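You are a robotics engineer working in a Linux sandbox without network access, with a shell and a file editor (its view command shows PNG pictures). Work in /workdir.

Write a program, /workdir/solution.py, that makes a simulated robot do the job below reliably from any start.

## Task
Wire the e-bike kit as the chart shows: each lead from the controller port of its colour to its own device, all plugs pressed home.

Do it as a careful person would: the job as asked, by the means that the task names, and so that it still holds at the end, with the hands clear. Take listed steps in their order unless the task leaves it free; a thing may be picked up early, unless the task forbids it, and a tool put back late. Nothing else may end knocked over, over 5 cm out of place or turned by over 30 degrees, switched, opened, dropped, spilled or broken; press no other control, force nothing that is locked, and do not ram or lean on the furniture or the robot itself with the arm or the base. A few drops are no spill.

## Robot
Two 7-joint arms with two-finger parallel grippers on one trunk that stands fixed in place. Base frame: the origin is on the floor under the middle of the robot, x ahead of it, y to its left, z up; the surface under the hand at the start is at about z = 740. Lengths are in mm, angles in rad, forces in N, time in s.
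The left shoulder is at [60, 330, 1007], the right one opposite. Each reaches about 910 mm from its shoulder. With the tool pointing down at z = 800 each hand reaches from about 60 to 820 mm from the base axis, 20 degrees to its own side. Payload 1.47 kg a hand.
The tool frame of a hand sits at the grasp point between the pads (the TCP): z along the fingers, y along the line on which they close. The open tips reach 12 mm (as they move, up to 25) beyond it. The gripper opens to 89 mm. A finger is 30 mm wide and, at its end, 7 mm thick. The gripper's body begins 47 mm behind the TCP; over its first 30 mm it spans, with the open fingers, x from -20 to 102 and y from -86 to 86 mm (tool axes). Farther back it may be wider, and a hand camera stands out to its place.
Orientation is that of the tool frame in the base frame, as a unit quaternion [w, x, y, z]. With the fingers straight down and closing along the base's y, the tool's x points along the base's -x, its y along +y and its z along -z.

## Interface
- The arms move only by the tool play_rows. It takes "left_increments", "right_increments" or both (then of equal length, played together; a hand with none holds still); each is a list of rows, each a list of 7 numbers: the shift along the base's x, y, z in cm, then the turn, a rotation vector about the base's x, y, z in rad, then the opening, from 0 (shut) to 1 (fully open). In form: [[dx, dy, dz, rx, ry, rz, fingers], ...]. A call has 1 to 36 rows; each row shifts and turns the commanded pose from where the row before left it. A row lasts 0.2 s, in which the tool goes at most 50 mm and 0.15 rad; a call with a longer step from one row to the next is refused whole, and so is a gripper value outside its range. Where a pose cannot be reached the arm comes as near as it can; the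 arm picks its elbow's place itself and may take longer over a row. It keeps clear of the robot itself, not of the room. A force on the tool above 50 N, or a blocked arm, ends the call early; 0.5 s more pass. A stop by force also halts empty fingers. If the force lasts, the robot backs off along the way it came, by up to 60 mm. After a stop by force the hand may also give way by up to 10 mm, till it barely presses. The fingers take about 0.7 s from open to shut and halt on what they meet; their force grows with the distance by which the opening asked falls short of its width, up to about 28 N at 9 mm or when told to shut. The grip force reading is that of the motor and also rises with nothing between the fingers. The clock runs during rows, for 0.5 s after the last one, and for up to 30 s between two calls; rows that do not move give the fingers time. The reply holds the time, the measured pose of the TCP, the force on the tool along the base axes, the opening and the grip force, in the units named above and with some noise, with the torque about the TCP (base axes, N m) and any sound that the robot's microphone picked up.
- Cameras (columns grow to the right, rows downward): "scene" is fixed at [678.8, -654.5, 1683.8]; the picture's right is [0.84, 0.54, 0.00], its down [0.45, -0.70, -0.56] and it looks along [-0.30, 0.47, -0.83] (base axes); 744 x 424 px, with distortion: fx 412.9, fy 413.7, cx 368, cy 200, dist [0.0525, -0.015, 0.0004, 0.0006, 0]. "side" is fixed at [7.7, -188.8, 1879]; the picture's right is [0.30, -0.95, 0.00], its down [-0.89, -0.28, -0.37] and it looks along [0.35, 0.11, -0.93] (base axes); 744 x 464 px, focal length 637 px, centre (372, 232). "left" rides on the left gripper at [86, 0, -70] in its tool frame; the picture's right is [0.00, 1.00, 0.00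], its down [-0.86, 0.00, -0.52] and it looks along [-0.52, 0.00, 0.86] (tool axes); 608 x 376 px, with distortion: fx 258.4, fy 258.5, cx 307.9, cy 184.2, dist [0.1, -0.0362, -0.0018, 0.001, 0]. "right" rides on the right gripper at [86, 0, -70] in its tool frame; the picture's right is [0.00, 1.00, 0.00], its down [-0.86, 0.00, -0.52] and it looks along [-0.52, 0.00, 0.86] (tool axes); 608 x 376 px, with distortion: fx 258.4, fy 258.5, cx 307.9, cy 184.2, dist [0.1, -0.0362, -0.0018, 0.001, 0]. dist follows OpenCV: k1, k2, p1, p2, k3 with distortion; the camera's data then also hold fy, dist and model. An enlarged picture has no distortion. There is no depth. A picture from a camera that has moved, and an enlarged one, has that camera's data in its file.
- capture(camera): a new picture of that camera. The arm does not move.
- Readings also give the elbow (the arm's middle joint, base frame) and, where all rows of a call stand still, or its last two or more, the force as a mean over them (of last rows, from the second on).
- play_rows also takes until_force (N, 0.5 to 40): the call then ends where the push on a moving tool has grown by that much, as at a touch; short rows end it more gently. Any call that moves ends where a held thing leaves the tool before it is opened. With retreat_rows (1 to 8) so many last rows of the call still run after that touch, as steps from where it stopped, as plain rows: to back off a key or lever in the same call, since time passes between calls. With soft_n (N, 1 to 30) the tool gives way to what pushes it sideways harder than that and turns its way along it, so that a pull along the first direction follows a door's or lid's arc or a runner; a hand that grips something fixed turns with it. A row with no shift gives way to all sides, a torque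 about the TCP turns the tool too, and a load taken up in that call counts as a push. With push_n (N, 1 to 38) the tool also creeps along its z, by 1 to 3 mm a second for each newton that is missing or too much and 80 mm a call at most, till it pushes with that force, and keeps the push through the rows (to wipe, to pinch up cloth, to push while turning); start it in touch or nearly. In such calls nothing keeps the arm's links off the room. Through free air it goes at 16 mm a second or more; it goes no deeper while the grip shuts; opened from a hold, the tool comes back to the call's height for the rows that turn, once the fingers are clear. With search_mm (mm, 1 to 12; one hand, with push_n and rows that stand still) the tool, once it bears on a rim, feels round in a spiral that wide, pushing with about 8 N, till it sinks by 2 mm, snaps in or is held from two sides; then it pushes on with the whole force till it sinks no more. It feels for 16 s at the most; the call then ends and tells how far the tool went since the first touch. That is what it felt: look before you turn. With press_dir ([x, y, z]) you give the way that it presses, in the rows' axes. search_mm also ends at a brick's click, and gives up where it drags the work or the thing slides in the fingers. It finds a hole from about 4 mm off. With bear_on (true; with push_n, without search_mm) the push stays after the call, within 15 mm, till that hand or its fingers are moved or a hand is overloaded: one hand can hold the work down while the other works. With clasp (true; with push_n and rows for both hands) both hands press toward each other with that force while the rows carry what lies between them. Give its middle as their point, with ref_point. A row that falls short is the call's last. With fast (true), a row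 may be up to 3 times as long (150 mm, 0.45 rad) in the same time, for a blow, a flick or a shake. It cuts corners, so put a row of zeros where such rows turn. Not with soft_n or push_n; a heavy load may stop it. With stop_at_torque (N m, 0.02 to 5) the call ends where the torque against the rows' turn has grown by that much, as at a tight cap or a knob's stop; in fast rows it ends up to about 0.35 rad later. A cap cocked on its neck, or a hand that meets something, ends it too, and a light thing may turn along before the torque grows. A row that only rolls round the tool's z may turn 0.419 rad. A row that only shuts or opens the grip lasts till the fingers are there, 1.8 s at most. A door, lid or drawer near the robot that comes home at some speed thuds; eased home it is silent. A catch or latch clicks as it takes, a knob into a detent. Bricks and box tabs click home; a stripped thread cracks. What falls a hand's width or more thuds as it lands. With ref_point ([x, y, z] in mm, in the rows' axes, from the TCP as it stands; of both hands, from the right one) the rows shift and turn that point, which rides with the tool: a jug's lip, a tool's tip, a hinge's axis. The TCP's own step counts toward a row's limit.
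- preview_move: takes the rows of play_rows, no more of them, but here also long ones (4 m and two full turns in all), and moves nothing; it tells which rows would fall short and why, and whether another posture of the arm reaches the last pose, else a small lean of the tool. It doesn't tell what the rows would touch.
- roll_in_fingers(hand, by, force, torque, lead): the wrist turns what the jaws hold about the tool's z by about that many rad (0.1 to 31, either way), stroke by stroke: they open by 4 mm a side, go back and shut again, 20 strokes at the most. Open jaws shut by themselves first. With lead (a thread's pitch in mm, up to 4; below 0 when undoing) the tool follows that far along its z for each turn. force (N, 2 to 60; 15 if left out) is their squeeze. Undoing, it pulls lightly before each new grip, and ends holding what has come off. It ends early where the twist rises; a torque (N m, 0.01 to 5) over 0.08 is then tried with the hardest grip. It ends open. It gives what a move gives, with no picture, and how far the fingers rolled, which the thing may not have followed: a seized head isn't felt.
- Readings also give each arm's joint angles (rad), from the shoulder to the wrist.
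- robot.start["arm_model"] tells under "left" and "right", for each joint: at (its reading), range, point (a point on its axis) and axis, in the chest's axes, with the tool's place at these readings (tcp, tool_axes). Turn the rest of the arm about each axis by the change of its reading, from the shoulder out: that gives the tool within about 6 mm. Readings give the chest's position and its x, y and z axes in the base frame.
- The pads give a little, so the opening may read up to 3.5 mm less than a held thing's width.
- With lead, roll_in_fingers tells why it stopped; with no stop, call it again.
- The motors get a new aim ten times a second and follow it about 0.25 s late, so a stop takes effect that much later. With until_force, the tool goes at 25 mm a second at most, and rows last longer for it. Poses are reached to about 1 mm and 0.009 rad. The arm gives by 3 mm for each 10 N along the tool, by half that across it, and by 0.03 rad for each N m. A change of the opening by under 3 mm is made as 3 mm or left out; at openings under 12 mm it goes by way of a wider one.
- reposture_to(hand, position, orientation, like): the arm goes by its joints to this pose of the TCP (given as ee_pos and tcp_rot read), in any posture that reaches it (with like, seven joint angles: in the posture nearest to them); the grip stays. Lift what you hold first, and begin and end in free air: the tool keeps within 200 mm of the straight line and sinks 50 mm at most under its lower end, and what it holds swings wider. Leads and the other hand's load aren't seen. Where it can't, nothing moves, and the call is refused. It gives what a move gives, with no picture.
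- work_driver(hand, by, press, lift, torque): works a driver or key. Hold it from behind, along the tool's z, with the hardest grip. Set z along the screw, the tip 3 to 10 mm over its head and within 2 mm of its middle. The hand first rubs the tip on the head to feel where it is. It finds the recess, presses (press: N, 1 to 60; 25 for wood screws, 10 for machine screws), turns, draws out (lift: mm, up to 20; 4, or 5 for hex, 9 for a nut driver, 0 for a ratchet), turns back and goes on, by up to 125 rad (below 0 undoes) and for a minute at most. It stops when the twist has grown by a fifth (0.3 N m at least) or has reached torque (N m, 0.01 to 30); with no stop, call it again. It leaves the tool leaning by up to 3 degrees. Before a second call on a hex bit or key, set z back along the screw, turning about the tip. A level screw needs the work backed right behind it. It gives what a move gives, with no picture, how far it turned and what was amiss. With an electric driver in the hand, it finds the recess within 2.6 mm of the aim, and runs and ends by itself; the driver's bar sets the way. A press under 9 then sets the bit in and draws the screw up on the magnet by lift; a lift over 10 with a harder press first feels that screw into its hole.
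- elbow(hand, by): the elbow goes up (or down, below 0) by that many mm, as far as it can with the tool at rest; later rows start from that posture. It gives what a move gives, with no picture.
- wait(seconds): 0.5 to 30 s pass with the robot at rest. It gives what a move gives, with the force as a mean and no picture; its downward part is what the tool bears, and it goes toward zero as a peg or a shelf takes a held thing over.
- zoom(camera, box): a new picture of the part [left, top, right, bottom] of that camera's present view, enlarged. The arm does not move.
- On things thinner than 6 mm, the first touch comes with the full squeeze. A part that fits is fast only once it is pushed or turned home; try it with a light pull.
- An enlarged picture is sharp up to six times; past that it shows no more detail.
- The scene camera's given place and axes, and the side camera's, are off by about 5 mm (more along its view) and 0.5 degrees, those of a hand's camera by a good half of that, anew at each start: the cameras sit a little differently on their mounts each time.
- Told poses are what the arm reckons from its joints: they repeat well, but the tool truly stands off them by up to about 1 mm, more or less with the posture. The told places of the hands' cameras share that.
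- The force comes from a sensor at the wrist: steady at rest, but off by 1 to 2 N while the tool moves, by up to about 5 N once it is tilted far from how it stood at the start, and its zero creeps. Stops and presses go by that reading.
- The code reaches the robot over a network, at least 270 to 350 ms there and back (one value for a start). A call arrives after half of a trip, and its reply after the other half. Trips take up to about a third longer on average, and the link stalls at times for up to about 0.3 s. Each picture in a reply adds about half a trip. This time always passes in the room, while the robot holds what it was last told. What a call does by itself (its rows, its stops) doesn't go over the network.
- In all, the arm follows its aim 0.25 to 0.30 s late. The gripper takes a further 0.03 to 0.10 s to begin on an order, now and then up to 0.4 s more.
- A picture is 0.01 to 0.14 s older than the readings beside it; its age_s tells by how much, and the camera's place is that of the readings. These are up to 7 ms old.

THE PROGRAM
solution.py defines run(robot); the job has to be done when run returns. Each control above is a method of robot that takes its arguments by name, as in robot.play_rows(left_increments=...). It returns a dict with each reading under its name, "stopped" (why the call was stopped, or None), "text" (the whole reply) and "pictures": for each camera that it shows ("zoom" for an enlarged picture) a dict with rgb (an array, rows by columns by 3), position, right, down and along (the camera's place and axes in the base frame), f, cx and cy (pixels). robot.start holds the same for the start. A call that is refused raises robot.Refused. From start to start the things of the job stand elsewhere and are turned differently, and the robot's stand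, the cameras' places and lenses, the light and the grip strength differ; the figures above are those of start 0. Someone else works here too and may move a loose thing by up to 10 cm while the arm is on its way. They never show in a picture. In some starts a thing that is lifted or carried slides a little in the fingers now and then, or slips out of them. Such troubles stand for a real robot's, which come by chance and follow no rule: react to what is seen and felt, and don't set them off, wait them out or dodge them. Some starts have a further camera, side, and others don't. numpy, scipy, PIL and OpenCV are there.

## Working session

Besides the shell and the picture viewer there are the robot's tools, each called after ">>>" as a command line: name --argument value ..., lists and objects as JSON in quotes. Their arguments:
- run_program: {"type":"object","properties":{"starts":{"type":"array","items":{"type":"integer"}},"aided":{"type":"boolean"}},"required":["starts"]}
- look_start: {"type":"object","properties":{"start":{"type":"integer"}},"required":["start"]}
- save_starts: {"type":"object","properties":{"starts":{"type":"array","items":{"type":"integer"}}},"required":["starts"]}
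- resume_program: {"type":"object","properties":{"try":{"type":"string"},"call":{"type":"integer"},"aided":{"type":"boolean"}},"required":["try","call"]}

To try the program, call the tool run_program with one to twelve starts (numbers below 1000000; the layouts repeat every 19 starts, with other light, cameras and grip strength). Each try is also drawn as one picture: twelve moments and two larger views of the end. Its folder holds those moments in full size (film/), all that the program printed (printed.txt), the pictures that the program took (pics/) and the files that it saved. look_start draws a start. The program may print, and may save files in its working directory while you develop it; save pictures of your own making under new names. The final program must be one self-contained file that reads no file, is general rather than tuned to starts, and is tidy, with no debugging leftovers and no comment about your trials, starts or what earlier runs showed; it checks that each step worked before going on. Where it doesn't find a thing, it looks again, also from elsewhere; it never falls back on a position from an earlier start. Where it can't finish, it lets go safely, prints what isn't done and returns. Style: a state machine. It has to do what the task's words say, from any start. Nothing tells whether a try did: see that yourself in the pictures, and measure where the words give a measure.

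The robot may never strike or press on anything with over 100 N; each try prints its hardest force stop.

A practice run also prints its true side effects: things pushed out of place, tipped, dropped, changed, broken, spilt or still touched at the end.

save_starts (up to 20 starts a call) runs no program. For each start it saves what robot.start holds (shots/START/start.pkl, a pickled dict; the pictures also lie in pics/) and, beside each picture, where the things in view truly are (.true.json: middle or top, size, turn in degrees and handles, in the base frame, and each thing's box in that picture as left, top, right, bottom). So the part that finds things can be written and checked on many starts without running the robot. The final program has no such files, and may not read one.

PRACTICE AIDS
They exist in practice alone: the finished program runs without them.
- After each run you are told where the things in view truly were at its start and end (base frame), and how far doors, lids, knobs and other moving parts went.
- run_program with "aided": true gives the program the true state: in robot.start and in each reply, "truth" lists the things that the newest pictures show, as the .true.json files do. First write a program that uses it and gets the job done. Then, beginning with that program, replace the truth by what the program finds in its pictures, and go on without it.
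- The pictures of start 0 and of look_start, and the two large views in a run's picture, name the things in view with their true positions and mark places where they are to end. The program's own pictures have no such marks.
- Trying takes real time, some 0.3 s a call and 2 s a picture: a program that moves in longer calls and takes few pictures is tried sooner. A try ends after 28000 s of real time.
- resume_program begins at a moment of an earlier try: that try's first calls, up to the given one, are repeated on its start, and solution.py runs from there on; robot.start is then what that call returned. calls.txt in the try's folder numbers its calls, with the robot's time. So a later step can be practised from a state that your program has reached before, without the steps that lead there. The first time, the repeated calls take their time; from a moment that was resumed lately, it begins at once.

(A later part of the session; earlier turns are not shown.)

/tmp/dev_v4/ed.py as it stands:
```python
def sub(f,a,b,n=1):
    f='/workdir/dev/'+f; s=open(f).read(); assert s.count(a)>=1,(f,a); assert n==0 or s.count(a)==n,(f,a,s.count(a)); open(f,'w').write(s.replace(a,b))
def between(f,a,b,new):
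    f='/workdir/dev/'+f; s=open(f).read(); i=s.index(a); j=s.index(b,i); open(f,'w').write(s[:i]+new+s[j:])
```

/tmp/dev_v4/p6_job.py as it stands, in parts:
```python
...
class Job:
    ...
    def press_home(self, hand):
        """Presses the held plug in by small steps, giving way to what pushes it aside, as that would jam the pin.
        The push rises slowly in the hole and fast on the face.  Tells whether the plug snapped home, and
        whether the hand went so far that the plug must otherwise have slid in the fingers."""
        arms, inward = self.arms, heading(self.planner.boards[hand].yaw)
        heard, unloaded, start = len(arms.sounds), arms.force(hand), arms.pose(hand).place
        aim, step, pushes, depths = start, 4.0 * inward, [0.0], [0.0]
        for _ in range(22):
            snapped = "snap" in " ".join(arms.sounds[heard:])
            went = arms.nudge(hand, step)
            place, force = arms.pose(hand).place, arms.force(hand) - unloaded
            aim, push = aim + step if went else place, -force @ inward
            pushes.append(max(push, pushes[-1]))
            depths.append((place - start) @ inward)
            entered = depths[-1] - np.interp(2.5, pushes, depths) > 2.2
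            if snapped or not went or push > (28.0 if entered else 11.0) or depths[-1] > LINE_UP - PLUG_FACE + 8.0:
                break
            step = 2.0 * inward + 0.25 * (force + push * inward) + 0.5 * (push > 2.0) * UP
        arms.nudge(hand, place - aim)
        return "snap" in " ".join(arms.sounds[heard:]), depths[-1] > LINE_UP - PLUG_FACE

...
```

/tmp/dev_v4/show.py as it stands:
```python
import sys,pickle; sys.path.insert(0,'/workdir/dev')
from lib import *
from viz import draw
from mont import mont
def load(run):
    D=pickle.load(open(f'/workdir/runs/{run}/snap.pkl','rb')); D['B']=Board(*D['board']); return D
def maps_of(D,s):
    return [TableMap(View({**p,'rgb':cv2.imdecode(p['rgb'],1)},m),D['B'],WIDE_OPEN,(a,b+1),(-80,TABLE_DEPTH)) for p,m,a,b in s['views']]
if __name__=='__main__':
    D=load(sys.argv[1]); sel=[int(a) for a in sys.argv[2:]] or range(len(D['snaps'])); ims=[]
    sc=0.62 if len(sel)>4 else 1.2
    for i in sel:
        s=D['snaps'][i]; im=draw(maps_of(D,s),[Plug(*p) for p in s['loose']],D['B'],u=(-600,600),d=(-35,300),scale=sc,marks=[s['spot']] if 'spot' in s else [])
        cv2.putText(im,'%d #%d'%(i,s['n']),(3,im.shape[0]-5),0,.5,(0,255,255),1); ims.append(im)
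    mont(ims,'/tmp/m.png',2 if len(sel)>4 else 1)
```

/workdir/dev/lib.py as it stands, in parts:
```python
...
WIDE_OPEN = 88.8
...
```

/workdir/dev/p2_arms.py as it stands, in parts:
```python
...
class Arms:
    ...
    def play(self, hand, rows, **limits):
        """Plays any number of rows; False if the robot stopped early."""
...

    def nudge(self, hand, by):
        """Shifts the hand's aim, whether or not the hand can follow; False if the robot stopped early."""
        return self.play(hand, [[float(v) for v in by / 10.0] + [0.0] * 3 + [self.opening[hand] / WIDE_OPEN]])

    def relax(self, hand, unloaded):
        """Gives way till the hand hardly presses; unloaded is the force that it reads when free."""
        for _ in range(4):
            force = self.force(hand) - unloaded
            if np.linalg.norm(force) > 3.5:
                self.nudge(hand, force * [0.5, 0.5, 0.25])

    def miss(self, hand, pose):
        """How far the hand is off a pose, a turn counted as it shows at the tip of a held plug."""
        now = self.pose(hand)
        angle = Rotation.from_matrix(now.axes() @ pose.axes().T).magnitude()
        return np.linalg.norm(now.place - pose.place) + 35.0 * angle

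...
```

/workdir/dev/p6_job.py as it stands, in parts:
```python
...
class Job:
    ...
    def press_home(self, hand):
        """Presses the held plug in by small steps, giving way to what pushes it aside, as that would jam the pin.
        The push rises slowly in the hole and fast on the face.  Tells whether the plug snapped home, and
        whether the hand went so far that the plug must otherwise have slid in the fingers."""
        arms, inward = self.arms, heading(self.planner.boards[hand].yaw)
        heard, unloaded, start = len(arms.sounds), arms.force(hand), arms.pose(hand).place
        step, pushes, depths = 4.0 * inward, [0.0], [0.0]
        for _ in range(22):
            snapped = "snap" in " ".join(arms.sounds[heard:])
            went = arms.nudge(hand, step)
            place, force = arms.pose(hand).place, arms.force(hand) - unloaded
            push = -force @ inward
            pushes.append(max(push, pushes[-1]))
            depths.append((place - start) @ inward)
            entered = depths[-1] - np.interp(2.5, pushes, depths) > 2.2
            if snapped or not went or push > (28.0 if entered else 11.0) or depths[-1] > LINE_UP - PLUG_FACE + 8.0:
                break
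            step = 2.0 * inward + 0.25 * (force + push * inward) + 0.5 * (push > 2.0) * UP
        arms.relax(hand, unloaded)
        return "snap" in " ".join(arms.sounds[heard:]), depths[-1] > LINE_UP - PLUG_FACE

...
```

>>> run_program --starts '[99,101,103,107,108,111,113,102,109,110,112,98]'

```text
start 99: the program ran to its end; ended at 1449 s after 803 calls; force stops 0; side effects: none; picture: runs/023_start99/film.png
truly, at the start (base frame, mm): red lead middle [415.0, 243.0, 743.0]; red plug middle [371.0, 66.0, 747.0], turned 168.0 degrees; red plug middle [444.0, 422.0, 747.0], turned -11.0 degrees; green lead middle [524.0, -300.0, 743.0]; green plug middle [554.0, -121.0, 747.0], turned -11.0 degrees; green plug middle [480.0, -477.0, 747.0], turned 168.0 degrees; white lead middle [545.0, 223.0, 743.0]; white plug middle [550.0, 41.0, 748.0], turned -21.0 degrees; white plug middle [538.0, 405.0, 747.0], turned 175.0 degrees; purple lead middle [373.0, -398.0, 743.0]; purple plug middle [363.0, -217.0, 747.0], turned 4.0 degrees; purple plug middle [389.0, -580.0, 747.0], turned -176.0 degrees; orange lead middle [477.0, -379.0, 743.0]; orange plug middle [512.0, -200.0, 747.0], turned -8.0 degrees; orange plug middle [458.0, -559.0, 747.0], turned 171.0 degrees; yellow lead middle [520.0, 52.0, 744.0]
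truly, at the end (base frame, mm): red lead middle [509.0, 169.0, 768.0]; red plug middle [572.0, 28.0, 776.0], turned -95.0 degrees; red plug middle [572.0, 312.0, 776.0], turned -92.0 degrees; green lead middle [496.0, 82.0, 765.0]; green plug middle [572.0, 205.0, 776.0], turned -89.0 degrees; white lead middle [477.0, 44.0, 755.0]; white plug middle [572.0, -8.0, 777.0], turned -73.0 degrees; white plug middle [572.0, 115.0, 776.0], turned -87.0 degrees; purple lead middle [474.0, -190.0, 759.0]; purple plug middle [572.0, -116.0, 776.0], turned 96.0 degrees; purple plug middle [572.0, -260.0, 776.0], turned -93.0 degrees; orange lead middle [497.0, -208.0, 760.0]; orange plug middle [572.0, -80.0, 776.0], turned -90.0 degrees; orange plug middle [572.0, -335.0, 776.0], turned -94.0 degrees; yellow lead middle [502.0, -281.0, 759.0]; yellow plug middle [572.0, -410.0, 776.0], turned -100.0 degrees
All seven leads are wired.

start 101: the program ran to its end; ended at 1053 s after 553 calls; force stops 0; side effects: none; picture: runs/023_start101/film.png
truly, at the start (base frame, mm): red lead middle [346.0, 150.0, 743.0]; red plug middle [357.0, -31.0, 747.0], turned -175.0 degrees; red plug middle [321.0, 331.0, 747.0], turned 6.0 degrees; green lead middle [487.0, -296.0, 743.0]; green plug middle [442.0, -119.0, 747.0], turned 12.0 degrees; green plug middle [517.0, -475.0, 747.0], turned -169.0 degrees; white lead middle [483.0, 206.0, 744.0]; white plug middle [493.0, 24.0, 747.0], turned -175.0 degrees; white plug middle [459.0, 386.0, 747.0], turned -4.0 degrees; purple lead middle [292.0, -289.0, 743.0]; purple plug middle [293.0, -107.0, 747.0], turned -2.0 degrees; purple plug middle [276.0, -470.0, 747.0], turned 177.0 degrees; orange lead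 middle [409.0, -303.0, 743.0]; orange plug middle [406.0, -121.0, 747.0], turned -1.0 degrees; orange plug middle [409.0, -486.0, 747.0], turned -174.0 degrees; yellow lead middle [449.0, 275.0, 743.0]
truly, at the end (base frame, mm): red lead middle [459.0, 219.0, 769.0]; red plug middle [522.0, 78.0, 776.0], turned 82.0 degrees; red plug middle [522.0, 362.0, 776.0], turned -129.0 degrees; green lead middle [445.0, 130.0, 763.0]; green plug middle [522.0, 255.0, 776.0], turned -81.0 degrees; white lead middle [424.0, 103.0, 755.0]; white plug middle [522.0, 42.0, 776.0], turned 94.0 degrees; white plug middle [522.0, 165.0, 776.0], turned 87.0 degrees; purple lead middle [424.0, -138.0, 760.0]; purple plug middle [522.0, -66.0, 776.0], turned 111.0 degrees; purple plug middle [522.0, -210.0, 776.0], turned -87.0 degrees; orange lead middle [448.0, -158.0, 762.0]; orange plug middle [522.0, -30.0, 776.0], turned 122.0 degrees; yellow lead middle [448.0, -231.0, 764.0]; yellow plug middle [522.0, -360.0, 776.0], turned -87.0 degrees; yellow plug middle [522.0, -102.0, 776.0], turned -87.0 degrees
All seven leads are wired.

start 103: the program ran to its end; ended at 1411 s after 698 calls; force stops 0; side effects: none; picture: runs/023_start103/film.png
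truly, at the start (base frame, mm): red lead middle [400.0, 256.0, 745.0]; red plug middle [348.0, 82.0, 747.0], turned 165.0 degrees; red plug middle [434.0, 434.0, 747.0], turned -13.0 degrees; green lead middle [474.0, -365.0, 743.0]; green plug middle [480.0, -183.0, 747.0], turned -4.0 degrees; green plug middle [454.0, -546.0, 747.0], turned 176.0 degrees; white lead middle [516.0, 248.0, 743.0]; white plug middle [519.0, 57.0, 747.0], turned 174.0 degrees; white plug middle [554.0, 419.0, 747.0], turned -6.0 degrees; purple lead middle [335.0, -394.0, 744.0]; purple plug middle [316.0, -216.0, 748.0], turned -24.0 degrees; purple plug middle [328.0, -574.0, 747.0], turned 180.0 degrees; orange lead middle [345.0, -330.0, 743.0]; orange plug middle [275.0, -167.0, 747.0], turned 28.0 degrees; orange plug middle [398.0, -503.0, 747.0], turned -159.0 degrees; yellow lead middle [391.0, 205.0, 744.0]
truly, at the end (base frame, mm): red lead middle [460.0, 170.0, 766.0]; red plug middle [522.0, 28.0, 776.0], turned -96.0 degrees; red plug middle [521.0, 312.0, 777.0], turned -152.0 degrees; green lead middle [448.0, 81.0, 759.0]; green plug middle [522.0, 205.0, 776.0], turned 95.0 degrees; white lead middle [430.0, 68.0, 759.0]; white plug middle [522.0, -8.0, 776.0], turned -78.0 degrees; white plug middle [522.0, 115.0, 776.0], turned -83.0 degrees; purple lead middle [424.0, -188.0, 760.0]; orange lead middle [446.0, -208.0, 768.0]; orange plug middle [522.0, -80.0, 776.0], turned -89.0 degrees; orange plug middle [522.0, -335.0, 776.0], turned -82.0 degrees; yellow lead middle [451.0, -279.0, 766.0]; yellow plug middle [522.0, -410.0, 776.0], turned 90.0 degrees; yellow plug middle [522.0, -152.0, 776.0], turned 89.0 degrees; blue lead middle [460.0, -338.0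, 763.0]
All seven leads are wired.

start 107: the program ran to its end; ended at 1201 s after 556 calls; force stops 0; side effects: none; picture: runs/023_start107/film.png
truly, at the start (base frame, mm): red lead middle [428.0, 259.0, 743.0]; red plug middle [394.0, 80.0, 747.0], turned 176.0 degrees; red plug middle [460.0, 439.0, 747.0], turned -11.0 degrees; green lead middle [563.0, -299.0, 745.0]; green plug middle [557.0, -120.0, 747.0], turned -173.0 degrees; green plug middle [547.0, -479.0, 747.0], turned -8.0 degrees; white lead middle [558.0, 209.0, 743.0]; white plug middle [570.0, 27.0, 747.0], turned -174.0 degrees; white plug middle [533.0, 389.0, 747.0], turned 6.0 degrees; purple lead middle [469.0, -230.0, 743.0]; purple plug middle [512.0, -54.0, 747.0], turned -16.0 degrees; purple plug middle [412.0, -403.0, 747.0], turned 164.0 degrees; orange lead middle [547.0, -402.0, 744.0]; orange plug middle [510.0, -226.0, 747.0], turned 13.0 degrees; orange plug middle [575.0, -582.0, 747.0], turned -164.0 degrees; yellow lead middle [443.0, 143.0, 743.0]
truly, at the end (base frame, mm): red lead middle [559.0, 170.0, 770.0]; red plug middle [622.0, 28.0, 776.0], turned -75.0 degrees; red plug middle [621.0, 312.0, 777.0], turned 172.0 degrees; green lead middle [546.0, 79.0, 765.0]; green plug middle [622.0, 205.0, 776.0], turned 89.0 degrees; green plug middle [622.0, -44.0, 776.0], turned -91.0 degrees; white lead middle [522.0, 54.0, 758.0]; white plug middle [622.0, -8.0, 776.0], turned 95.0 degrees; white plug middle [622.0, 115.0, 776.0], turned -84.0 degrees; purple lead middle [524.0, -188.0, 760.0]; purple plug middle [622.0, -116.0, 776.0], turned -97.0 degrees; purple plug middle [622.0, -260.0, 776.0], turned -86.0 degrees; orange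 lead middle [550.0, -200.0, 758.0]; orange plug middle [622.0, -80.0, 776.0], turned 89.0 degrees; orange plug middle [620.0, -334.0, 776.0], turned 86.0 degrees; yellow lead middle [547.0, -281.0, 767.0]
All seven leads are wired.

start 108: the program ran to its end; ended at 1156 s after 583 calls; force stops 0; side effects: none; picture: runs/023_start108/film.png
truly, at the start (base frame, mm): red lead middle [373.0, 232.0, 743.0]; red plug middle [396.0, 51.0, 747.0], turned -171.0 degrees; red plug middle [337.0, 410.0, 747.0], turned 10.0 degrees; green lead middle [533.0, -349.0, 743.0]; green plug middle [491.0, -167.0, 747.0], turned 28.0 degrees; green plug middle [514.0, -531.0, 747.0], turned 32.0 degrees; white lead middle [488.0, 169.0, 743.0]; white plug middle [493.0, -12.0, 747.0], turned -176.0 degrees; white plug middle [468.0, 350.0, 747.0], turned 4.0 degrees; purple lead middle [364.0, -221.0, 743.0]; purple plug middle [335.0, -42.0, 747.0], turned 7.0 degrees; purple plug middle [378.0, -403.0, 747.0], turned -174.0 degrees; orange lead middle [491.0, -276.0, 743.0]; orange plug middle [459.0, -97.0, 747.0], turned 8.0 degrees; orange plug middle [508.0, -457.0, 747.0], turned -173.0 degrees; yellow lead middle [530.0, 147.0, 743.0]
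truly, at the end (base frame, mm): red lead middle [510.0, 170.0, 767.0]; red plug middle [572.0, 28.0, 776.0], turned -90.0 degrees; red plug middle [571.0, 312.0, 777.0], turned -121.0 degrees; green lead middle [490.0, 83.0, 758.0]; green plug middle [572.0, 205.0, 776.0], turned 98.0 degrees; white lead middle [472.0, 53.0, 760.0]; white plug middle [571.0, -8.0, 777.0], turned -63.0 degrees; white plug middle [572.0, 115.0, 776.0], turned -84.0 degrees; purple lead middle [474.0, -188.0, 761.0]; purple plug middle [571.0, -116.0, 776.0], turned 115.0 degrees; purple plug middle [572.0, -260.0, 776.0], turned -83.0 degrees; orange lead middle [499.0, -207.0, 759.0]; orange plug middle [572.0, -80.0, 776.0], turned 90.0 degrees; yellow lead middle [497.0, -281.0, 765.0]; yellow plug middle [572.0, -410.0, 776.0], turned -87.0 degrees; yellow plug middle [571.0, -152.0, 777.0], turned -110.0 degrees
All seven leads are wired.

start 111: the program ran to its end; ended at 1470 s after 709 calls; force stops 0; side effects: none; picture: runs/023_start111/film.png
truly, at the start (base frame, mm): red lead middle [344.0, 231.0, 743.0]; red plug middle [330.0, 49.0, 747.0], turned 177.0 degrees; red plug middle [344.0, 413.0, 747.0], turned -2.0 degrees; green lead middle [533.0, -140.0, 743.0]; green plug middle [551.0, 41.0, 747.0], turned -8.0 degrees; green plug middle [500.0, -319.0, 747.0], turned 172.0 degrees; white lead middle [543.0, 350.0, 745.0]; white plug middle [544.0, 165.0, 747.0], turned 171.0 degrees; white plug middle [592.0, 525.0, 747.0], turned -9.0 degrees; purple lead middle [369.0, -156.0, 744.0]; purple plug middle [415.0, 21.0, 747.0], turned -15.0 degrees; purple plug middle [322.0, -331.0, 747.0], turned 165.0 degrees; orange lead middle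 [498.0, -244.0, 744.0]; orange plug middle [540.0, -67.0, 747.0], turned -13.0 degrees; orange plug middle [462.0, -422.0, 747.0], turned 167.0 degrees; yellow lead middle [493.0, 204.0, 743.0]
truly, at the end (base frame, mm): red lead middle [508.0, 269.0, 772.0]; red plug middle [572.0, 128.0, 776.0], turned -37.0 degrees; red plug middle [571.0, 412.0, 777.0], turned -119.0 degrees; green lead middle [493.0, 181.0, 771.0]; green plug middle [571.0, 305.0, 776.0], turned 106.0 degrees; green plug middle [572.0, 56.0, 776.0], turned -89.0 degrees; white lead middle [470.0, 160.0, 759.0]; white plug middle [572.0, 92.0, 776.0], turned -88.0 degrees; white plug middle [572.0, 215.0, 776.0], turned -87.0 degrees; purple lead middle [474.0, -85.0, 760.0]; purple plug middle [572.0, -16.0, 776.0], turned -82.0 degrees; purple plug middle [572.0, -160.0, 776.0], turned -95.0 degrees; orange lead middle [497.0, -107.0, 761.0]; orange plug middle [572.0, 20.0, 776.0], turned 94.0 degrees; orange plug middle [572.0, -235.0, 776.0], turned -80.0 degrees; yellow lead middle [496.0, -180.0, 766.0]
All seven leads are wired.

start 113: the program ran to its end; ended at 1289 s after 669 calls; force stops 0; side effects: none; picture: runs/023_start113/film.png
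truly, at the start (base frame, mm): red lead middle [359.0, 315.0, 743.0]; red plug middle [374.0, 134.0, 747.0], turned -173.0 degrees; red plug middle [330.0, 495.0, 747.0], turned 7.0 degrees; green lead middle [546.0, -207.0, 743.0]; green plug middle [531.0, -30.0, 747.0], turned 0.0 degrees; green plug middle [521.0, -394.0, 747.0], turned 178.0 degrees; white lead middle [490.0, 220.0, 744.0]; white plug middle [480.0, 39.0, 747.0], turned -2.0 degrees; white plug middle [491.0, 402.0, 747.0], turned 177.0 degrees; purple lead middle [360.0, -228.0, 743.0]; purple plug middle [345.0, -47.0, 747.0], turned 3.0 degrees; purple plug middle [359.0, -410.0, 747.0], turned -178.0 degrees; orange lead middle [502.0, -276.0, 743.0]; orange plug middle [525.0, -96.0, 747.0], turned -9.0 degrees; orange plug middle [465.0, -454.0, 747.0], turned 170.0 degrees; yellow lead middle [482.0, 260.0, 743.0]
truly, at the end (base frame, mm): red lead middle [509.0, 269.0, 768.0]; red plug middle [572.0, 128.0, 776.0], turned -74.0 degrees; red plug middle [571.0, 412.0, 777.0], turned -113.0 degrees; green lead middle [492.0, 178.0, 766.0]; green plug middle [572.0, 305.0, 776.0], turned 88.0 degrees; green plug middle [572.0, 56.0, 776.0], turned -93.0 degrees; white lead middle [480.0, 125.0, 759.0]; white plug middle [572.0, 92.0, 775.0], turned 145.0 degrees; white plug middle [571.0, 214.0, 776.0], turned -91.0 degrees; purple lead middle [474.0, -88.0, 760.0]; purple plug middle [572.0, -16.0, 776.0], turned -88.0 degrees; purple plug middle [572.0, -160.0, 776.0], turned -91.0 degrees; orange lead middle [499.0, -108.0, 758.0]; orange plug middle [572.0, 20.0, 776.0], turned 91.0 degrees; orange plug middle [572.0, -235.0, 776.0], turned -96.0 degrees; yellow lead middle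 [497.0, -181.0, 767.0]
All seven leads are wired.

start 102: the program ran to its end; ended at 941 s after 520 calls; force stops 0; side effects: none; picture: runs/023_start102/film.png
truly, at the start (base frame, mm): red lead middle [414.0, 371.0, 744.0]; red plug middle [346.0, 200.0, 747.0], turned 165.0 degrees; red plug middle [465.0, 545.0, 747.0], turned -16.0 degrees; green lead middle [486.0, -222.0, 743.0]; green plug middle [484.0, -40.0, 747.0], turned -1.0 degrees; green plug middle [474.0, -403.0, 747.0], turned 178.0 degrees; white lead middle [442.0, 265.0, 743.0]; white plug middle [435.0, 83.0, 747.0], turned 180.0 degrees; white plug middle [435.0, 447.0, 747.0], turned -14.0 degrees; purple lead middle [374.0, -336.0, 743.0]; purple plug middle [318.0, -167.0, 751.0], turned 147.0 degrees; purple plug middle [408.0, -514.0, 747.0], turned -164.0 degrees; orange lead middle [415.0, -167.0, 743.0]; orange plug middle [434.0, 14.0, 747.0], turned -8.0 degrees; orange plug middle [383.0, -346.0, 747.0], turned 172.0 degrees; yellow lead middle [401.0, 224.0, 743.0]
truly, at the end (base frame, mm): red lead middle [459.0, 270.0, 768.0]; red plug middle [522.0, 128.0, 776.0], turned -96.0 degrees; red plug middle [522.0, 412.0, 776.0], turned -89.0 degrees; green lead middle [444.0, 181.0, 767.0]; green plug middle [522.0, 305.0, 776.0], turned 88.0 degrees; green plug middle [522.0, 56.0, 776.0], turned -89.0 degrees; white lead middle [423.0, 148.0, 760.0]; white plug middle [522.0, 92.0, 776.0], turned -97.0 degrees; white plug middle [522.0, 215.0, 776.0], turned -92.0 degrees; purple lead middle [425.0, -88.0, 759.0]; purple plug middle [522.0, -16.0, 776.0], turned 90.0 degrees; purple plug middle [522.0, -160.0, 776.0], turned -93.0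 degrees; orange lead middle [448.0, -108.0, 760.0]; orange plug middle [522.0, 20.0, 776.0], turned -86.0 degrees; orange plug middle [522.0, -235.0, 776.0], turned 18.0 degrees; yellow lead middle [447.0, -181.0, 764.0]
All seven leads are wired.

start 109: the program ran to its end; ended at 1376 s after 682 calls; force stops 0; side effects: none; picture: runs/023_start109/film.png
truly, at the start (base frame, mm): red lead middle [288.0, 194.0, 743.0]; red plug middle [300.0, 13.0, 747.0], turned -174.0 degrees; red plug middle [262.0, 374.0, 747.0], turned 6.0 degrees; green lead middle [480.0, -277.0, 745.0]; green plug middle [509.0, -97.0, 747.0], turned -17.0 degrees; green plug middle [448.0, -455.0, 747.0], turned 174.0 degrees; white lead middle [449.0, 197.0, 743.0]; white plug middle [404.0, 21.0, 747.0], turned 167.0 degrees; white plug middle [481.0, 377.0, 747.0], turned -12.0 degrees; purple lead middle [309.0, -319.0, 743.0]; purple plug middle [293.0, -138.0, 747.0], turned 3.0 degrees; purple plug middle [311.0, -501.0, 747.0], turned -178.0 degrees; orange lead middle [498.0, -214.0, 743.0]; orange plug middle [476.0, -34.0, 747.0], turned 5.0 degrees; orange plug middle [504.0, -395.0, 747.0], turned -177.0 degrees; yellow lead middle [467.0, 92.0, 743.0]
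truly, at the end (base frame, mm): red lead middle [458.0, 219.0, 767.0]; red plug middle [522.0, 78.0, 776.0], turned -83.0 degrees; red plug middle [522.0, 361.0, 776.0], turned -85.0 degrees; green lead middle [445.0, 130.0, 767.0]; green plug middle [522.0, 255.0, 776.0], turned 90.0 degrees; green plug middle [522.0, 6.0, 776.0], turned 86.0 degrees; white lead middle [425.0, 91.0, 758.0]; white plug middle [522.0, 42.0, 776.0], turned -93.0 degrees; white plug middle [522.0, 165.0, 776.0], turned -85.0 degrees; purple lead middle [425.0, -138.0, 758.0]; purple plug middle [522.0, -66.0, 776.0], turned 77.0 degrees; purple plug middle [522.0, -210.0, 776.0], turned -93.0 degrees; orange lead middle [449.0, -158.0, 758.0]; orange plug middle [522.0, -30.0, 776.0], turned 92.0 degrees; orange plug middle [522.0, -285.0, 776.0], turned -96.0 degrees; yellow lead middle [446.0, -229.0, 765.0]
All seven leads are wired.

start 110: the program ran to its end; ended at 1685 s after 827 calls; force stops 0; side effects: none; picture: runs/023_start110/film.png
truly, at the start (base frame, mm): red lead middle [400.0, 143.0, 743.0]; red plug middle [382.0, -38.0, 747.0], turned 176.0 degrees; red plug middle [402.0, 325.0, 747.0], turned -3.0 degrees; green lead middle [582.0, -400.0, 745.0]; green plug middle [540.0, -223.0, 747.0], turned 16.0 degrees; green plug middle [643.0, -572.0, 747.0], turned -164.0 degrees; white lead middle [508.0, 70.0, 743.0]; white plug middle [547.0, -107.0, 747.0], turned -166.0 degrees; white plug middle [454.0, 244.0, 747.0], turned 15.0 degrees; purple lead middle [414.0, -330.0, 743.0]; purple plug middle [404.0, -149.0, 747.0], turned 1.0 degrees; purple plug middle [410.0, -512.0, 747.0], turned -179.0 degrees; orange lead middle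 [584.0, -375.0, 743.0]; orange plug middle [585.0, -193.0, 747.0], turned -2.0 degrees; orange plug middle [568.0, -556.0, 747.0], turned 177.0 degrees; yellow lead middle [584.0, 170.0, 743.0]
truly, at the end (base frame, mm): red lead middle [559.0, 170.0, 769.0]; red plug middle [621.0, 28.0, 776.0], turned 39.0 degrees; red plug middle [622.0, 312.0, 776.0], turned -127.0 degrees; green lead middle [545.0, 76.0, 766.0]; green plug middle [622.0, 205.0, 776.0], turned -91.0 degrees; green plug middle [622.0, -44.0, 776.0], turned -88.0 degrees; white lead middle [523.0, 53.0, 758.0]; white plug middle [622.0, -8.0, 776.0], turned -92.0 degrees; white plug middle [622.0, 115.0, 776.0], turned -83.0 degrees; purple lead middle [524.0, -188.0, 759.0]; purple plug middle [622.0, -116.0, 776.0], turned -78.0 degrees; purple plug middle [622.0, -260.0, 776.0], turned -91.0 degrees; orange lead middle [548.0, -210.0, 767.0]; orange plug middle [622.0, -80.0, 776.0], turned -90.0 degrees; orange plug middle [622.0, -335.0, 776.0], turned 90.0 degrees; yellow lead middle [555.0, -279.0, 759.0]
All seven leads are wired.

start 112: the program ran to its end; ended at 1494 s after 716 calls; force stops 0; side effects: none; picture: runs/023_start112/film.png
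truly, at the start (base frame, mm): red lead middle [322.0, 461.0, 743.0]; red plug middle [304.0, 284.0, 747.0], turned 179.0 degrees; red plug middle [352.0, 639.0, 747.0], turned -17.0 degrees; green lead middle [425.0, -166.0, 743.0]; green plug middle [431.0, 16.0, 747.0], turned -4.0 degrees; green plug middle [405.0, -347.0, 747.0], turned 175.0 degrees; white lead middle [449.0, 280.0, 743.0]; white plug middle [468.0, 99.0, 747.0], turned -174.0 degrees; white plug middle [425.0, 460.0, 747.0], turned 7.0 degrees; purple lead middle [260.0, -196.0, 743.0]; purple plug middle [254.0, -15.0, 747.0], turned 0.0 degrees; purple plug middle [251.0, -378.0, 747.0], turned 179.0 degrees; orange lead middle [397.0, -98.0, 743.0]; orange plug middle [414.0, 83.0, 747.0], turned -7.0 degrees; orange plug middle [366.0, -277.0, 747.0], turned 172.0 degrees; yellow lead middle [358.0, 377.0, 743.0]
truly, at the end (base frame, mm): red lead middle [409.0, 370.0, 771.0]; red plug middle [472.0, 228.0, 776.0], turned -100.0 degrees; red plug middle [472.0, 512.0, 777.0], turned -115.0 degrees; green lead middle [394.0, 280.0, 767.0]; green plug middle [472.0, 405.0, 776.0], turned -90.0 degrees; green plug middle [472.0, 156.0, 776.0], turned -90.0 degrees; white lead middle [372.0, 254.0, 759.0]; white plug middle [472.0, 192.0, 776.0], turned -94.0 degrees; white plug middle [472.0, 315.0, 776.0], turned -87.0 degrees; purple lead middle [375.0, 13.0, 758.0]; purple plug middle [472.0, 84.0, 776.0], turned 79.0 degrees; purple plug middle [472.0, -60.0, 776.0], turned -94.0 degrees; orange lead middle [398.0, -7.0, 760.0]; orange plug middle [472.0, 120.0, 776.0], turned 92.0 degrees; orange plug middle [472.0, -135.0, 776.0], turned -80.0 degrees; yellow lead middle [398.0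, -81.0, 765.0]
All seven leads are wired.

start 98: the program ran to its end; ended at 1233 s after 647 calls; force stops 0; side effects: none; picture: runs/023_start98/film.png
truly, at the start (base frame, mm): red lead middle [331.0, 186.0, 743.0]; red plug middle [333.0, 4.0, 747.0], turned -177.0 degrees; red plug middle [314.0, 367.0, 747.0], turned 3.0 degrees; green lead middle [523.0, -269.0, 743.0]; green plug middle [530.0, -87.0, 747.0], turned -4.0 degrees; green plug middle [501.0, -449.0, 747.0], turned 175.0 degrees; white lead middle [531.0, 160.0, 743.0]; white plug middle [548.0, -21.0, 747.0], turned -173.0 degrees; white plug middle [500.0, 339.0, 747.0], turned 8.0 degrees; purple lead middle [395.0, -370.0, 743.0]; purple plug middle [370.0, -190.0, 747.0], turned 6.0 degrees; purple plug middle [406.0, -551.0, 747.0], turned -175.0 degrees; orange lead middle [470.0, -217.0, 743.0]; orange plug middle [465.0, -35.0, 747.0], turned 0.0 degrees; orange plug middle [462.0, -399.0, 747.0], turned 179.0 degrees; yellow lead middle [471.0, 221.0, 743.0]
truly, at the end (base frame, mm): red lead middle [509.0, 220.0, 768.0]; red plug middle [572.0, 78.0, 776.0], turned 59.0 degrees; red plug middle [572.0, 362.0, 776.0], turned 61.0 degrees; green lead middle [495.0, 130.0, 765.0]; green plug middle [572.0, 255.0, 776.0], turned 84.0 degrees; green plug middle [572.0, 6.0, 776.0], turned -89.0 degrees; white lead middle [473.0, 103.0, 757.0]; white plug middle [572.0, 42.0, 776.0], turned 93.0 degrees; white plug middle [572.0, 165.0, 776.0], turned -81.0 degrees; purple lead middle [475.0, -138.0, 759.0]; purple plug middle [572.0, -66.0, 776.0], turned 80.0 degrees; purple plug middle [572.0, -210.0, 776.0], turned -91.0 degrees; orange lead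 middle [499.0, -158.0, 759.0]; orange plug middle [572.0, -30.0, 776.0], turned -93.0 degrees; orange plug middle [572.0, -285.0, 776.0], turned 106.0 degrees; yellow lead middle [497.0, -231.0, 767.0]
All seven leads are wired.
```

```bash
cd /workdir; for r in runs/023_*; do echo "${r:9}: $(grep -c '== CHOOSE' $r/trace.txt) rounds; repost $(grep -c REPOSTURE $r/trace.txt); short $(grep -c SHORT $r/trace.txt); $(grep 'TROUBLE' $r/trace.txt | cut -c12-32 | tr '\n' ';')"; done; show(){ awk -v p="$2" '/GRASP/{on=($0~p)} on && /HEARD snap/{c=8; print prev} c>0{print; c--} {prev=$0}' runs/$1/trace.txt | cut -c1-130; }; show 023_start107 "port=horn"; show 023_start107 "port=battery"; show 023_start108 "port=white";  show 020_start29 "port=battery"; show 020_start29 "port=horn"
```

```text
start101: 16 rounds; repost 3; short 0; 
start102: 14 rounds; repost 1; short 0; 
start103: 22 rounds; repost 2; short 0; take -> LET_GO ;choose -> DRAW_OUT ;
start107: 17 rounds; repost 1; short 0; 
start108: 17 rounds; repost 1; short 0; aim -> LET_GO (-18,68;
start109: 23 rounds; repost 3; short 0; aim -> LET_GO (197,12;aim -> LET_GO (197,12;choose -> DRAW_OUT ;
start110: 27 rounds; repost 1; short 0; push -> LAY_DOWN ;choose -> DRAW_OUT ;aim -> LET_GO (-318,1;aim -> LET_GO (-319,1;choose -> DRAW_OUT ;take -> LET_GO ;
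start111: 22 rounds; repost 2; short 0; push -> LAY_DOWN ;push -> LAY_DOWN ;
start112: 25 rounds; repost 4; short 0; take -> LET_GO ;take -> LET_GO ;take -> LET_GO ;
start113: 20 rounds; repost 1; short 0; push -> LAY_DOWN ;aim -> LET_GO (-299,1;take -> LET_GO ;inspect -> DRAW_OUT ;
start98: 16 rounds; repost 2; short 0; push -> LAY_DOWN ;
start99: 20 rounds; repost 0; short 0; push -> LAY_DOWN ;push -> LAY_DOWN ;
     #197 t450 r n1 uf=None -> (-255,25,58.8) F[-14.5, 1.2, 0.9] w14.4 j7 0.04  
     #198 t451 r n1 uf=None -> (-255,21,58.7) F[-10.3, 0.9, -1.7] w14.4 j7 0.04 HEARD snap 
     #199 t452 r n1 uf=None -> (-255,21,58.8) F[-13.2, 1.0, -1.4] w14.4 j7 0.04  
     #200 t454 r n1 uf=None -> (-255,21,58.5) F[0.8, 0.2, -11.0] w14.4 j7 0.04  
     #201 t455 r n1 uf=None -> (-255,21,58.6) F[-7.0, -0.2, -6.4] w14.4 j7 0.04  
     #202 t456 r n1 uf=None -> (-255,21,58.4) F[0.3, -0.6, -6.6] w14.4 j7 0.04  
     #203 t457 r n1 uf=None -> (-255,21,58.3) F[2.5, 0.5, -4.1] w14.4 j7 0.04  
   PUSHED LET_GO calls 16 grip 28.3
== LET_GO #203
     #372 t816 l n1 uf=None -> (392,29,57.5) F[-14.6, -0.8, 0.6] w14.4 j7 -0.17  
     #373 t817 l n1 uf=None -> (392,25,57.5) F[-9.5, -1.1, -2.3] w14.4 j7 -0.18 HEARD snap 
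     #374 t818 l n1 uf=None -> (392,25,57.5) F[-15.4, -0.6, 1.0] w14.4 j7 -0.17  
     #375 t820 l n1 uf=None -> (392,25,58.2) F[0.1, 0.8, -8.7] w14.4 j7 -0.17  
     #376 t821 l n1 uf=None -> (392,25,58.5) F[-2.6, 2.5, -6.5] w14.4 j7 -0.17  
     #377 t822 l n1 uf=None -> (392,25,58.4) F[-3.5, 1.1, -3.5] w14.4 j7 -0.18  
     #378 t823 l n1 uf=None -> (392,25,58.2) F[1.0, -0.7, -2.0] w14.4 j7 -0.18  
   PUSHED LET_GO calls 16 grip 27.9
== LET_GO #378
     #464 t930 l n1 uf=None -> (72,26,56.3) F[-17.6, 1.8, 0.0] w14.4 j7 0.22  
     #465 t931 l n1 uf=None -> (72,22,56.0) F[-13.2, 0.0, -2.2] w14.4 j7 0.22 HEARD snap 
     #466 t932 l n1 uf=None -> (72,22,56.1) F[-17.0, 1.4, -1.2] w14.4 j7 0.22  
     #467 t933 l n1 uf=None -> (72,22,55.8) F[0.1, -4.5, -8.0] w14.0 j7 0.21  
     #468 t934 l n1 uf=None -> (72,22,55.8) F[-2.2, -1.5, -5.2] w14.0 j7 0.22  
     #469 t936 l n1 uf=None -> (72,23,55.6) F[-1.3, -1.3, -4.9] w14.0 j7 0.22  
     #470 t937 l n1 uf=None -> (72,23,55.6) F[-4.5, 0.6, -2.6] w14.0 j7 0.23  
   PUSHED LET_GO calls 17 grip 27.9
== LET_GO #470
     #517 t1021 l n1 uf=None -> (392,28,56.6) F[-14.3, 0.7, 3.3] w14.0 j7 -0.46  
     #518 t1022 l n1 uf=None -> (392,25,56.6) F[-8.5, 1.3, -3.7] w14.0 j7 -0.46 HEARD snap 
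     #519 t1023 l n1 uf=None -> (392,24,56.5) F[-12.9, 0.5, 0.2] w14.0 j7 -0.47  
     #520 t1024 l n1 uf=None -> (392,24,56.0) F[0.2, 0.8, 0.0] w14.0 j7 -0.48  
   PUSHED LET_GO calls 13 grip 28.7
== LET_GO #520
     #521 t1026 l n1 uf=None -> (392,24,56.0) F[0.9, 0.6, 0.8] w26.0 j7 -0.48  
     #522 t1027 l n3 uf=None -> (392,24,150.3) F[1.0, 0.8, 0.3] w26.0 j7 -0.20  
== LOOK #522
     #313 t651 r n1 uf=None -> (-255,23,55.9) F[-14.9, -0.3, 0.7] w14.0 j7 -0.11  
     #314 t652 r n1 uf=None -> (-255,20,55.6) F[-9.1, -0.5, -2.4] w14.0 j7 -0.12 HEARD snap 
     #315 t653 r n1 uf=None -> (-255,20,55.6) F[-13.3, -1.3, -0.1] w14.0 j7 -0.11  
     #316 t654 r n1 uf=None -> (-255,20,55.2) F[-0.3, -2.3, -2.5] w14.0 j7 -0.11  
   PUSHED LET_GO calls 14 grip 27.3
== LET_GO #316
     #317 t656 r n1 uf=None -> (-254,19,55.8) F[0.5, -0.6, 0.2] w26.0 j7 -0.11  
     #318 t657 r n3 uf=None -> (-255,20,150.2) F[0.5, 0.0, 0.2] w26.0 j7 0.09  
== LOOK #318
```

```bash
cd /workdir; cat > /tmp/e.py <<'E'
import sys; sys.path.insert(0,'/workdir/dev')
from ed import *
between('p2_arms.py','''    def nudge(self, hand, by):''','''    def miss(self, hand, pose):''','''    def nudge(self, hand, by):
        """Shifts the hand's aim, whether or not something holds the hand back; False if the arm did not take it."""
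        went = self.play(hand, [[float(v) for v in by / 10.0] + [0.0] * 3 + [self.opening[hand] / WIDE_OPEN]])
        return went and "out of reach" not in self.reply["text"]

''')
sub('p6_job.py','''        step, pushes, depths = 4.0 * inward, [0.0], [0.0]''','''        aim, step, pushes, depths = start, 4.0 * inward, [0.0], [0.0]''')
sub('p6_job.py','''            push = -force @ inward
''','''            aim, push = aim + step if went else place, -force @ inward
''')
sub('p6_job.py','''        arms.relax(hand, unloaded)
''','''        arms.nudge(hand, place - aim + inward)
''')
E
python3 /tmp/e.py; python3 dev/pushes.py 023 | cut -c1-600; grep -h REPOSTURE runs/023_*/trace.txt | cut -c1-130 | head -8; bash dev/sum.sh 023_start110 130; python3 dev/show.py 023_start110 0 7 8 9 10 11 12 13 14 15 16 17
```

```text
first touch [ 4.8   5.92  7.1   8.    9.   10.4  12.  ]
advance to 11N [2.3 3.2 3.5 3.7 4.1 4.5 5.2]
peak [12.4  13.46 14.5  15.1  15.5  16.48 23.8 ]
at snap [13.  14.6 16.  17.  18.  19.  22. ]
173 ok; of them not first: [('start10', 2), ('start10', 2)] []
grip {'start10': '28.3', 'start11': '27.2', 'start98': '27.9', 'start99': '27.6'}
failed [('1', 0, 4.0, 1.0), ('1', 1, 3.0, 1.0), ('1', 0, 7.6, 0.4), ('1', 1, 8.9, 1.1), ('1', 0, 10.2, 1.8), ('1', 1, 10.4, 1.6), ('1', 2, 8.0, 0.0), ('1', 0, 5.8, 3.1), ('1', 0, 15.1, 3.9), ('1', 0, 15.7, 4.3), ('9', 0, 6.3, 2.7), ('9', 1, 9.4, 2.6), ('9', 2, 10.0, 1.0), ('9', 0, 9.6, 3.4), ('9', 1, 12.5, 2.5), ('9', 2, 10.7, 0.5), ('9', 0, 8.0, 2.0), ('9', 1, 13.2, 1.8), ('9', 2, 12.5, 0.5)]
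     #71 REPOSTURE t161 left [0.202, -0.346, 0.007, 2.147, 0.005, 1.312, 0.202] [10.9, 339.8, 1300.0] None
     #146 REPOSTURE t308 left [0.211, -0.351, 0.005, 2.154, -0.005, 1.302, 0.218] [10.0, 339.9, 1300.0] None
     #213 REPOSTURE t432 right [0.049, -0.37, 0.003, 2.169, -0.002, 1.312, 0.047] [3.1, -332.8, 1298.9] None
     #120 REPOSTURE t232 left [0.08, -0.375, 0.002, 2.176, 0.002, 1.307, 0.087] [2.0, 335.0, 1298.9] None
     #21 REPOSTURE t60 right [-0.077, -0.379, -0.007, 2.175, -0.003, 1.309, -0.084] [0.9, -325.9, 1299.1] None
     #412 REPOSTURE t891 left [0.326, -0.304, 0.017, 2.115, -0.009, 1.297, 0.344] [24.0, 341.1, 1302.1] None
     #172 REPOSTURE t394 right [0.112, -0.026, -0.168, 1.831, -0.009, 1.311, -0.054] [105.1, -333.9, 1301.0] None
     #132 REPOSTURE t287 right [-0.075, -0.197, 0.002, 2.014, 0.003, 1.299, -0.077] [54.1, -328.9, 1304.8] None
29: left yellow port=None spot=(80,76) yaw=-98 open=21 like=0.98
43: #32 preview left hand would fall short: row 3, 4 (row 3: joint 1 at its end (1 is at the shoulder); short by 19.0 mm and 0.017
57: right green port=None spot=(-150,89) yaw=107 like=0.97
85: right yellow port=throttle spot=(-11,216) yaw=-106 lane=100 like=0.98
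160: TROUBLE push -> LAY_DOWN 
176: right white port=white spot=(-25,88) yaw=-78 lane=140 like=0.92
221: left white port=headlamp spot=(345,181) yaw=85 pitch=-0.08 like=0.88
266: right orange port=None spot=(-468,63) yaw=-93 like=0.94
294: right orange port=orange spot=(-244,65) yaw=70 open=21 roll=-0.08 lane=220 like=0.96
339: TROUBLE choose -> DRAW_OUT 
345: #268 t574 r n6 uf=None -> (-1,37,55.0) F[-0.1, -0.2, 0.6] w14.4 j7 0.45 HEARD pop 
361: right orange port=orange spot=(25,86) yaw=62 lane=220 like=0.98
407: right orange port=horn spot=(-310,140) yaw=-76 open=21 like=0.92
411: TROUBLE aim -> LET_GO (-318,141)/101/0.71 (-316,141,7.0)/-75/0.95C
427: TROUBLE aim -> LET_GO (-319,140)/106/0.73 (-315,141,7.0)/-74/0.95C
438: TROUBLE choose -> DRAW_OUT 
444: #338 t732 r n6 uf=None -> (-1,36,55.5) F[0.1, -0.5, 0.6] w14.4 j7 0.56 HEARD pop 
461: left red port=red spot=(50,248) yaw=-96 lane=140 like=0.98
507: left red port=battery spot=(370,222) yaw=108 pitch=-0.16 like=0.97
551: right yellow port=yellow spot=(-2,155) yaw=107 open=21 lane=140 like=0.95
597: right yellow port=None cable=142 spot=(-215,144) yaw=-74 open=20 like=0.88
625: right yellow port=throttle spot=(-262,159) yaw=-62 open=21 like=0.93
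670: right green port=None cable=64 spot=(-121,198) yaw=116 open=20 like=0.96
681: TROUBLE take -> LET_GO 
694: right green port=None cable=46 spot=(-103,204) yaw=106 open=20 like=0.96
721: left green port=display spot=(-33,126) yaw=108 lane=140 like=0.97
768: right green port=green spot=(-1,151) yaw=-93 open=21 like=0.97
815: right blue port=pedal sensor spot=(-321,194) yaw=-91 lane=100 like=0.97
861: right blue port=blue spot=(-124,186) yaw=97 like=0.95
907: right purple port=purple spot=(-76,232) yaw=93 lane=140 like=0.96
953: right purple port=tail lamp spot=(-301,221) yaw=-108 like=0.96
999: right orange port=horn spot=(-271,142) yaw=-87 lane=180 like=0.98
1045: right orange port=orange spot=(9,113) yaw=33 like=0.98
1092: INSPECTED -> FINISH 14 r:-3.0/0.97 g:-2.8/0.99 w:-1.4/0.97 o:-2.1/0.97 r:-2.8/0.98 g:-3.0/0.98 y:-1.5/0.87 b:-2.8/0.98 w:-2.
```

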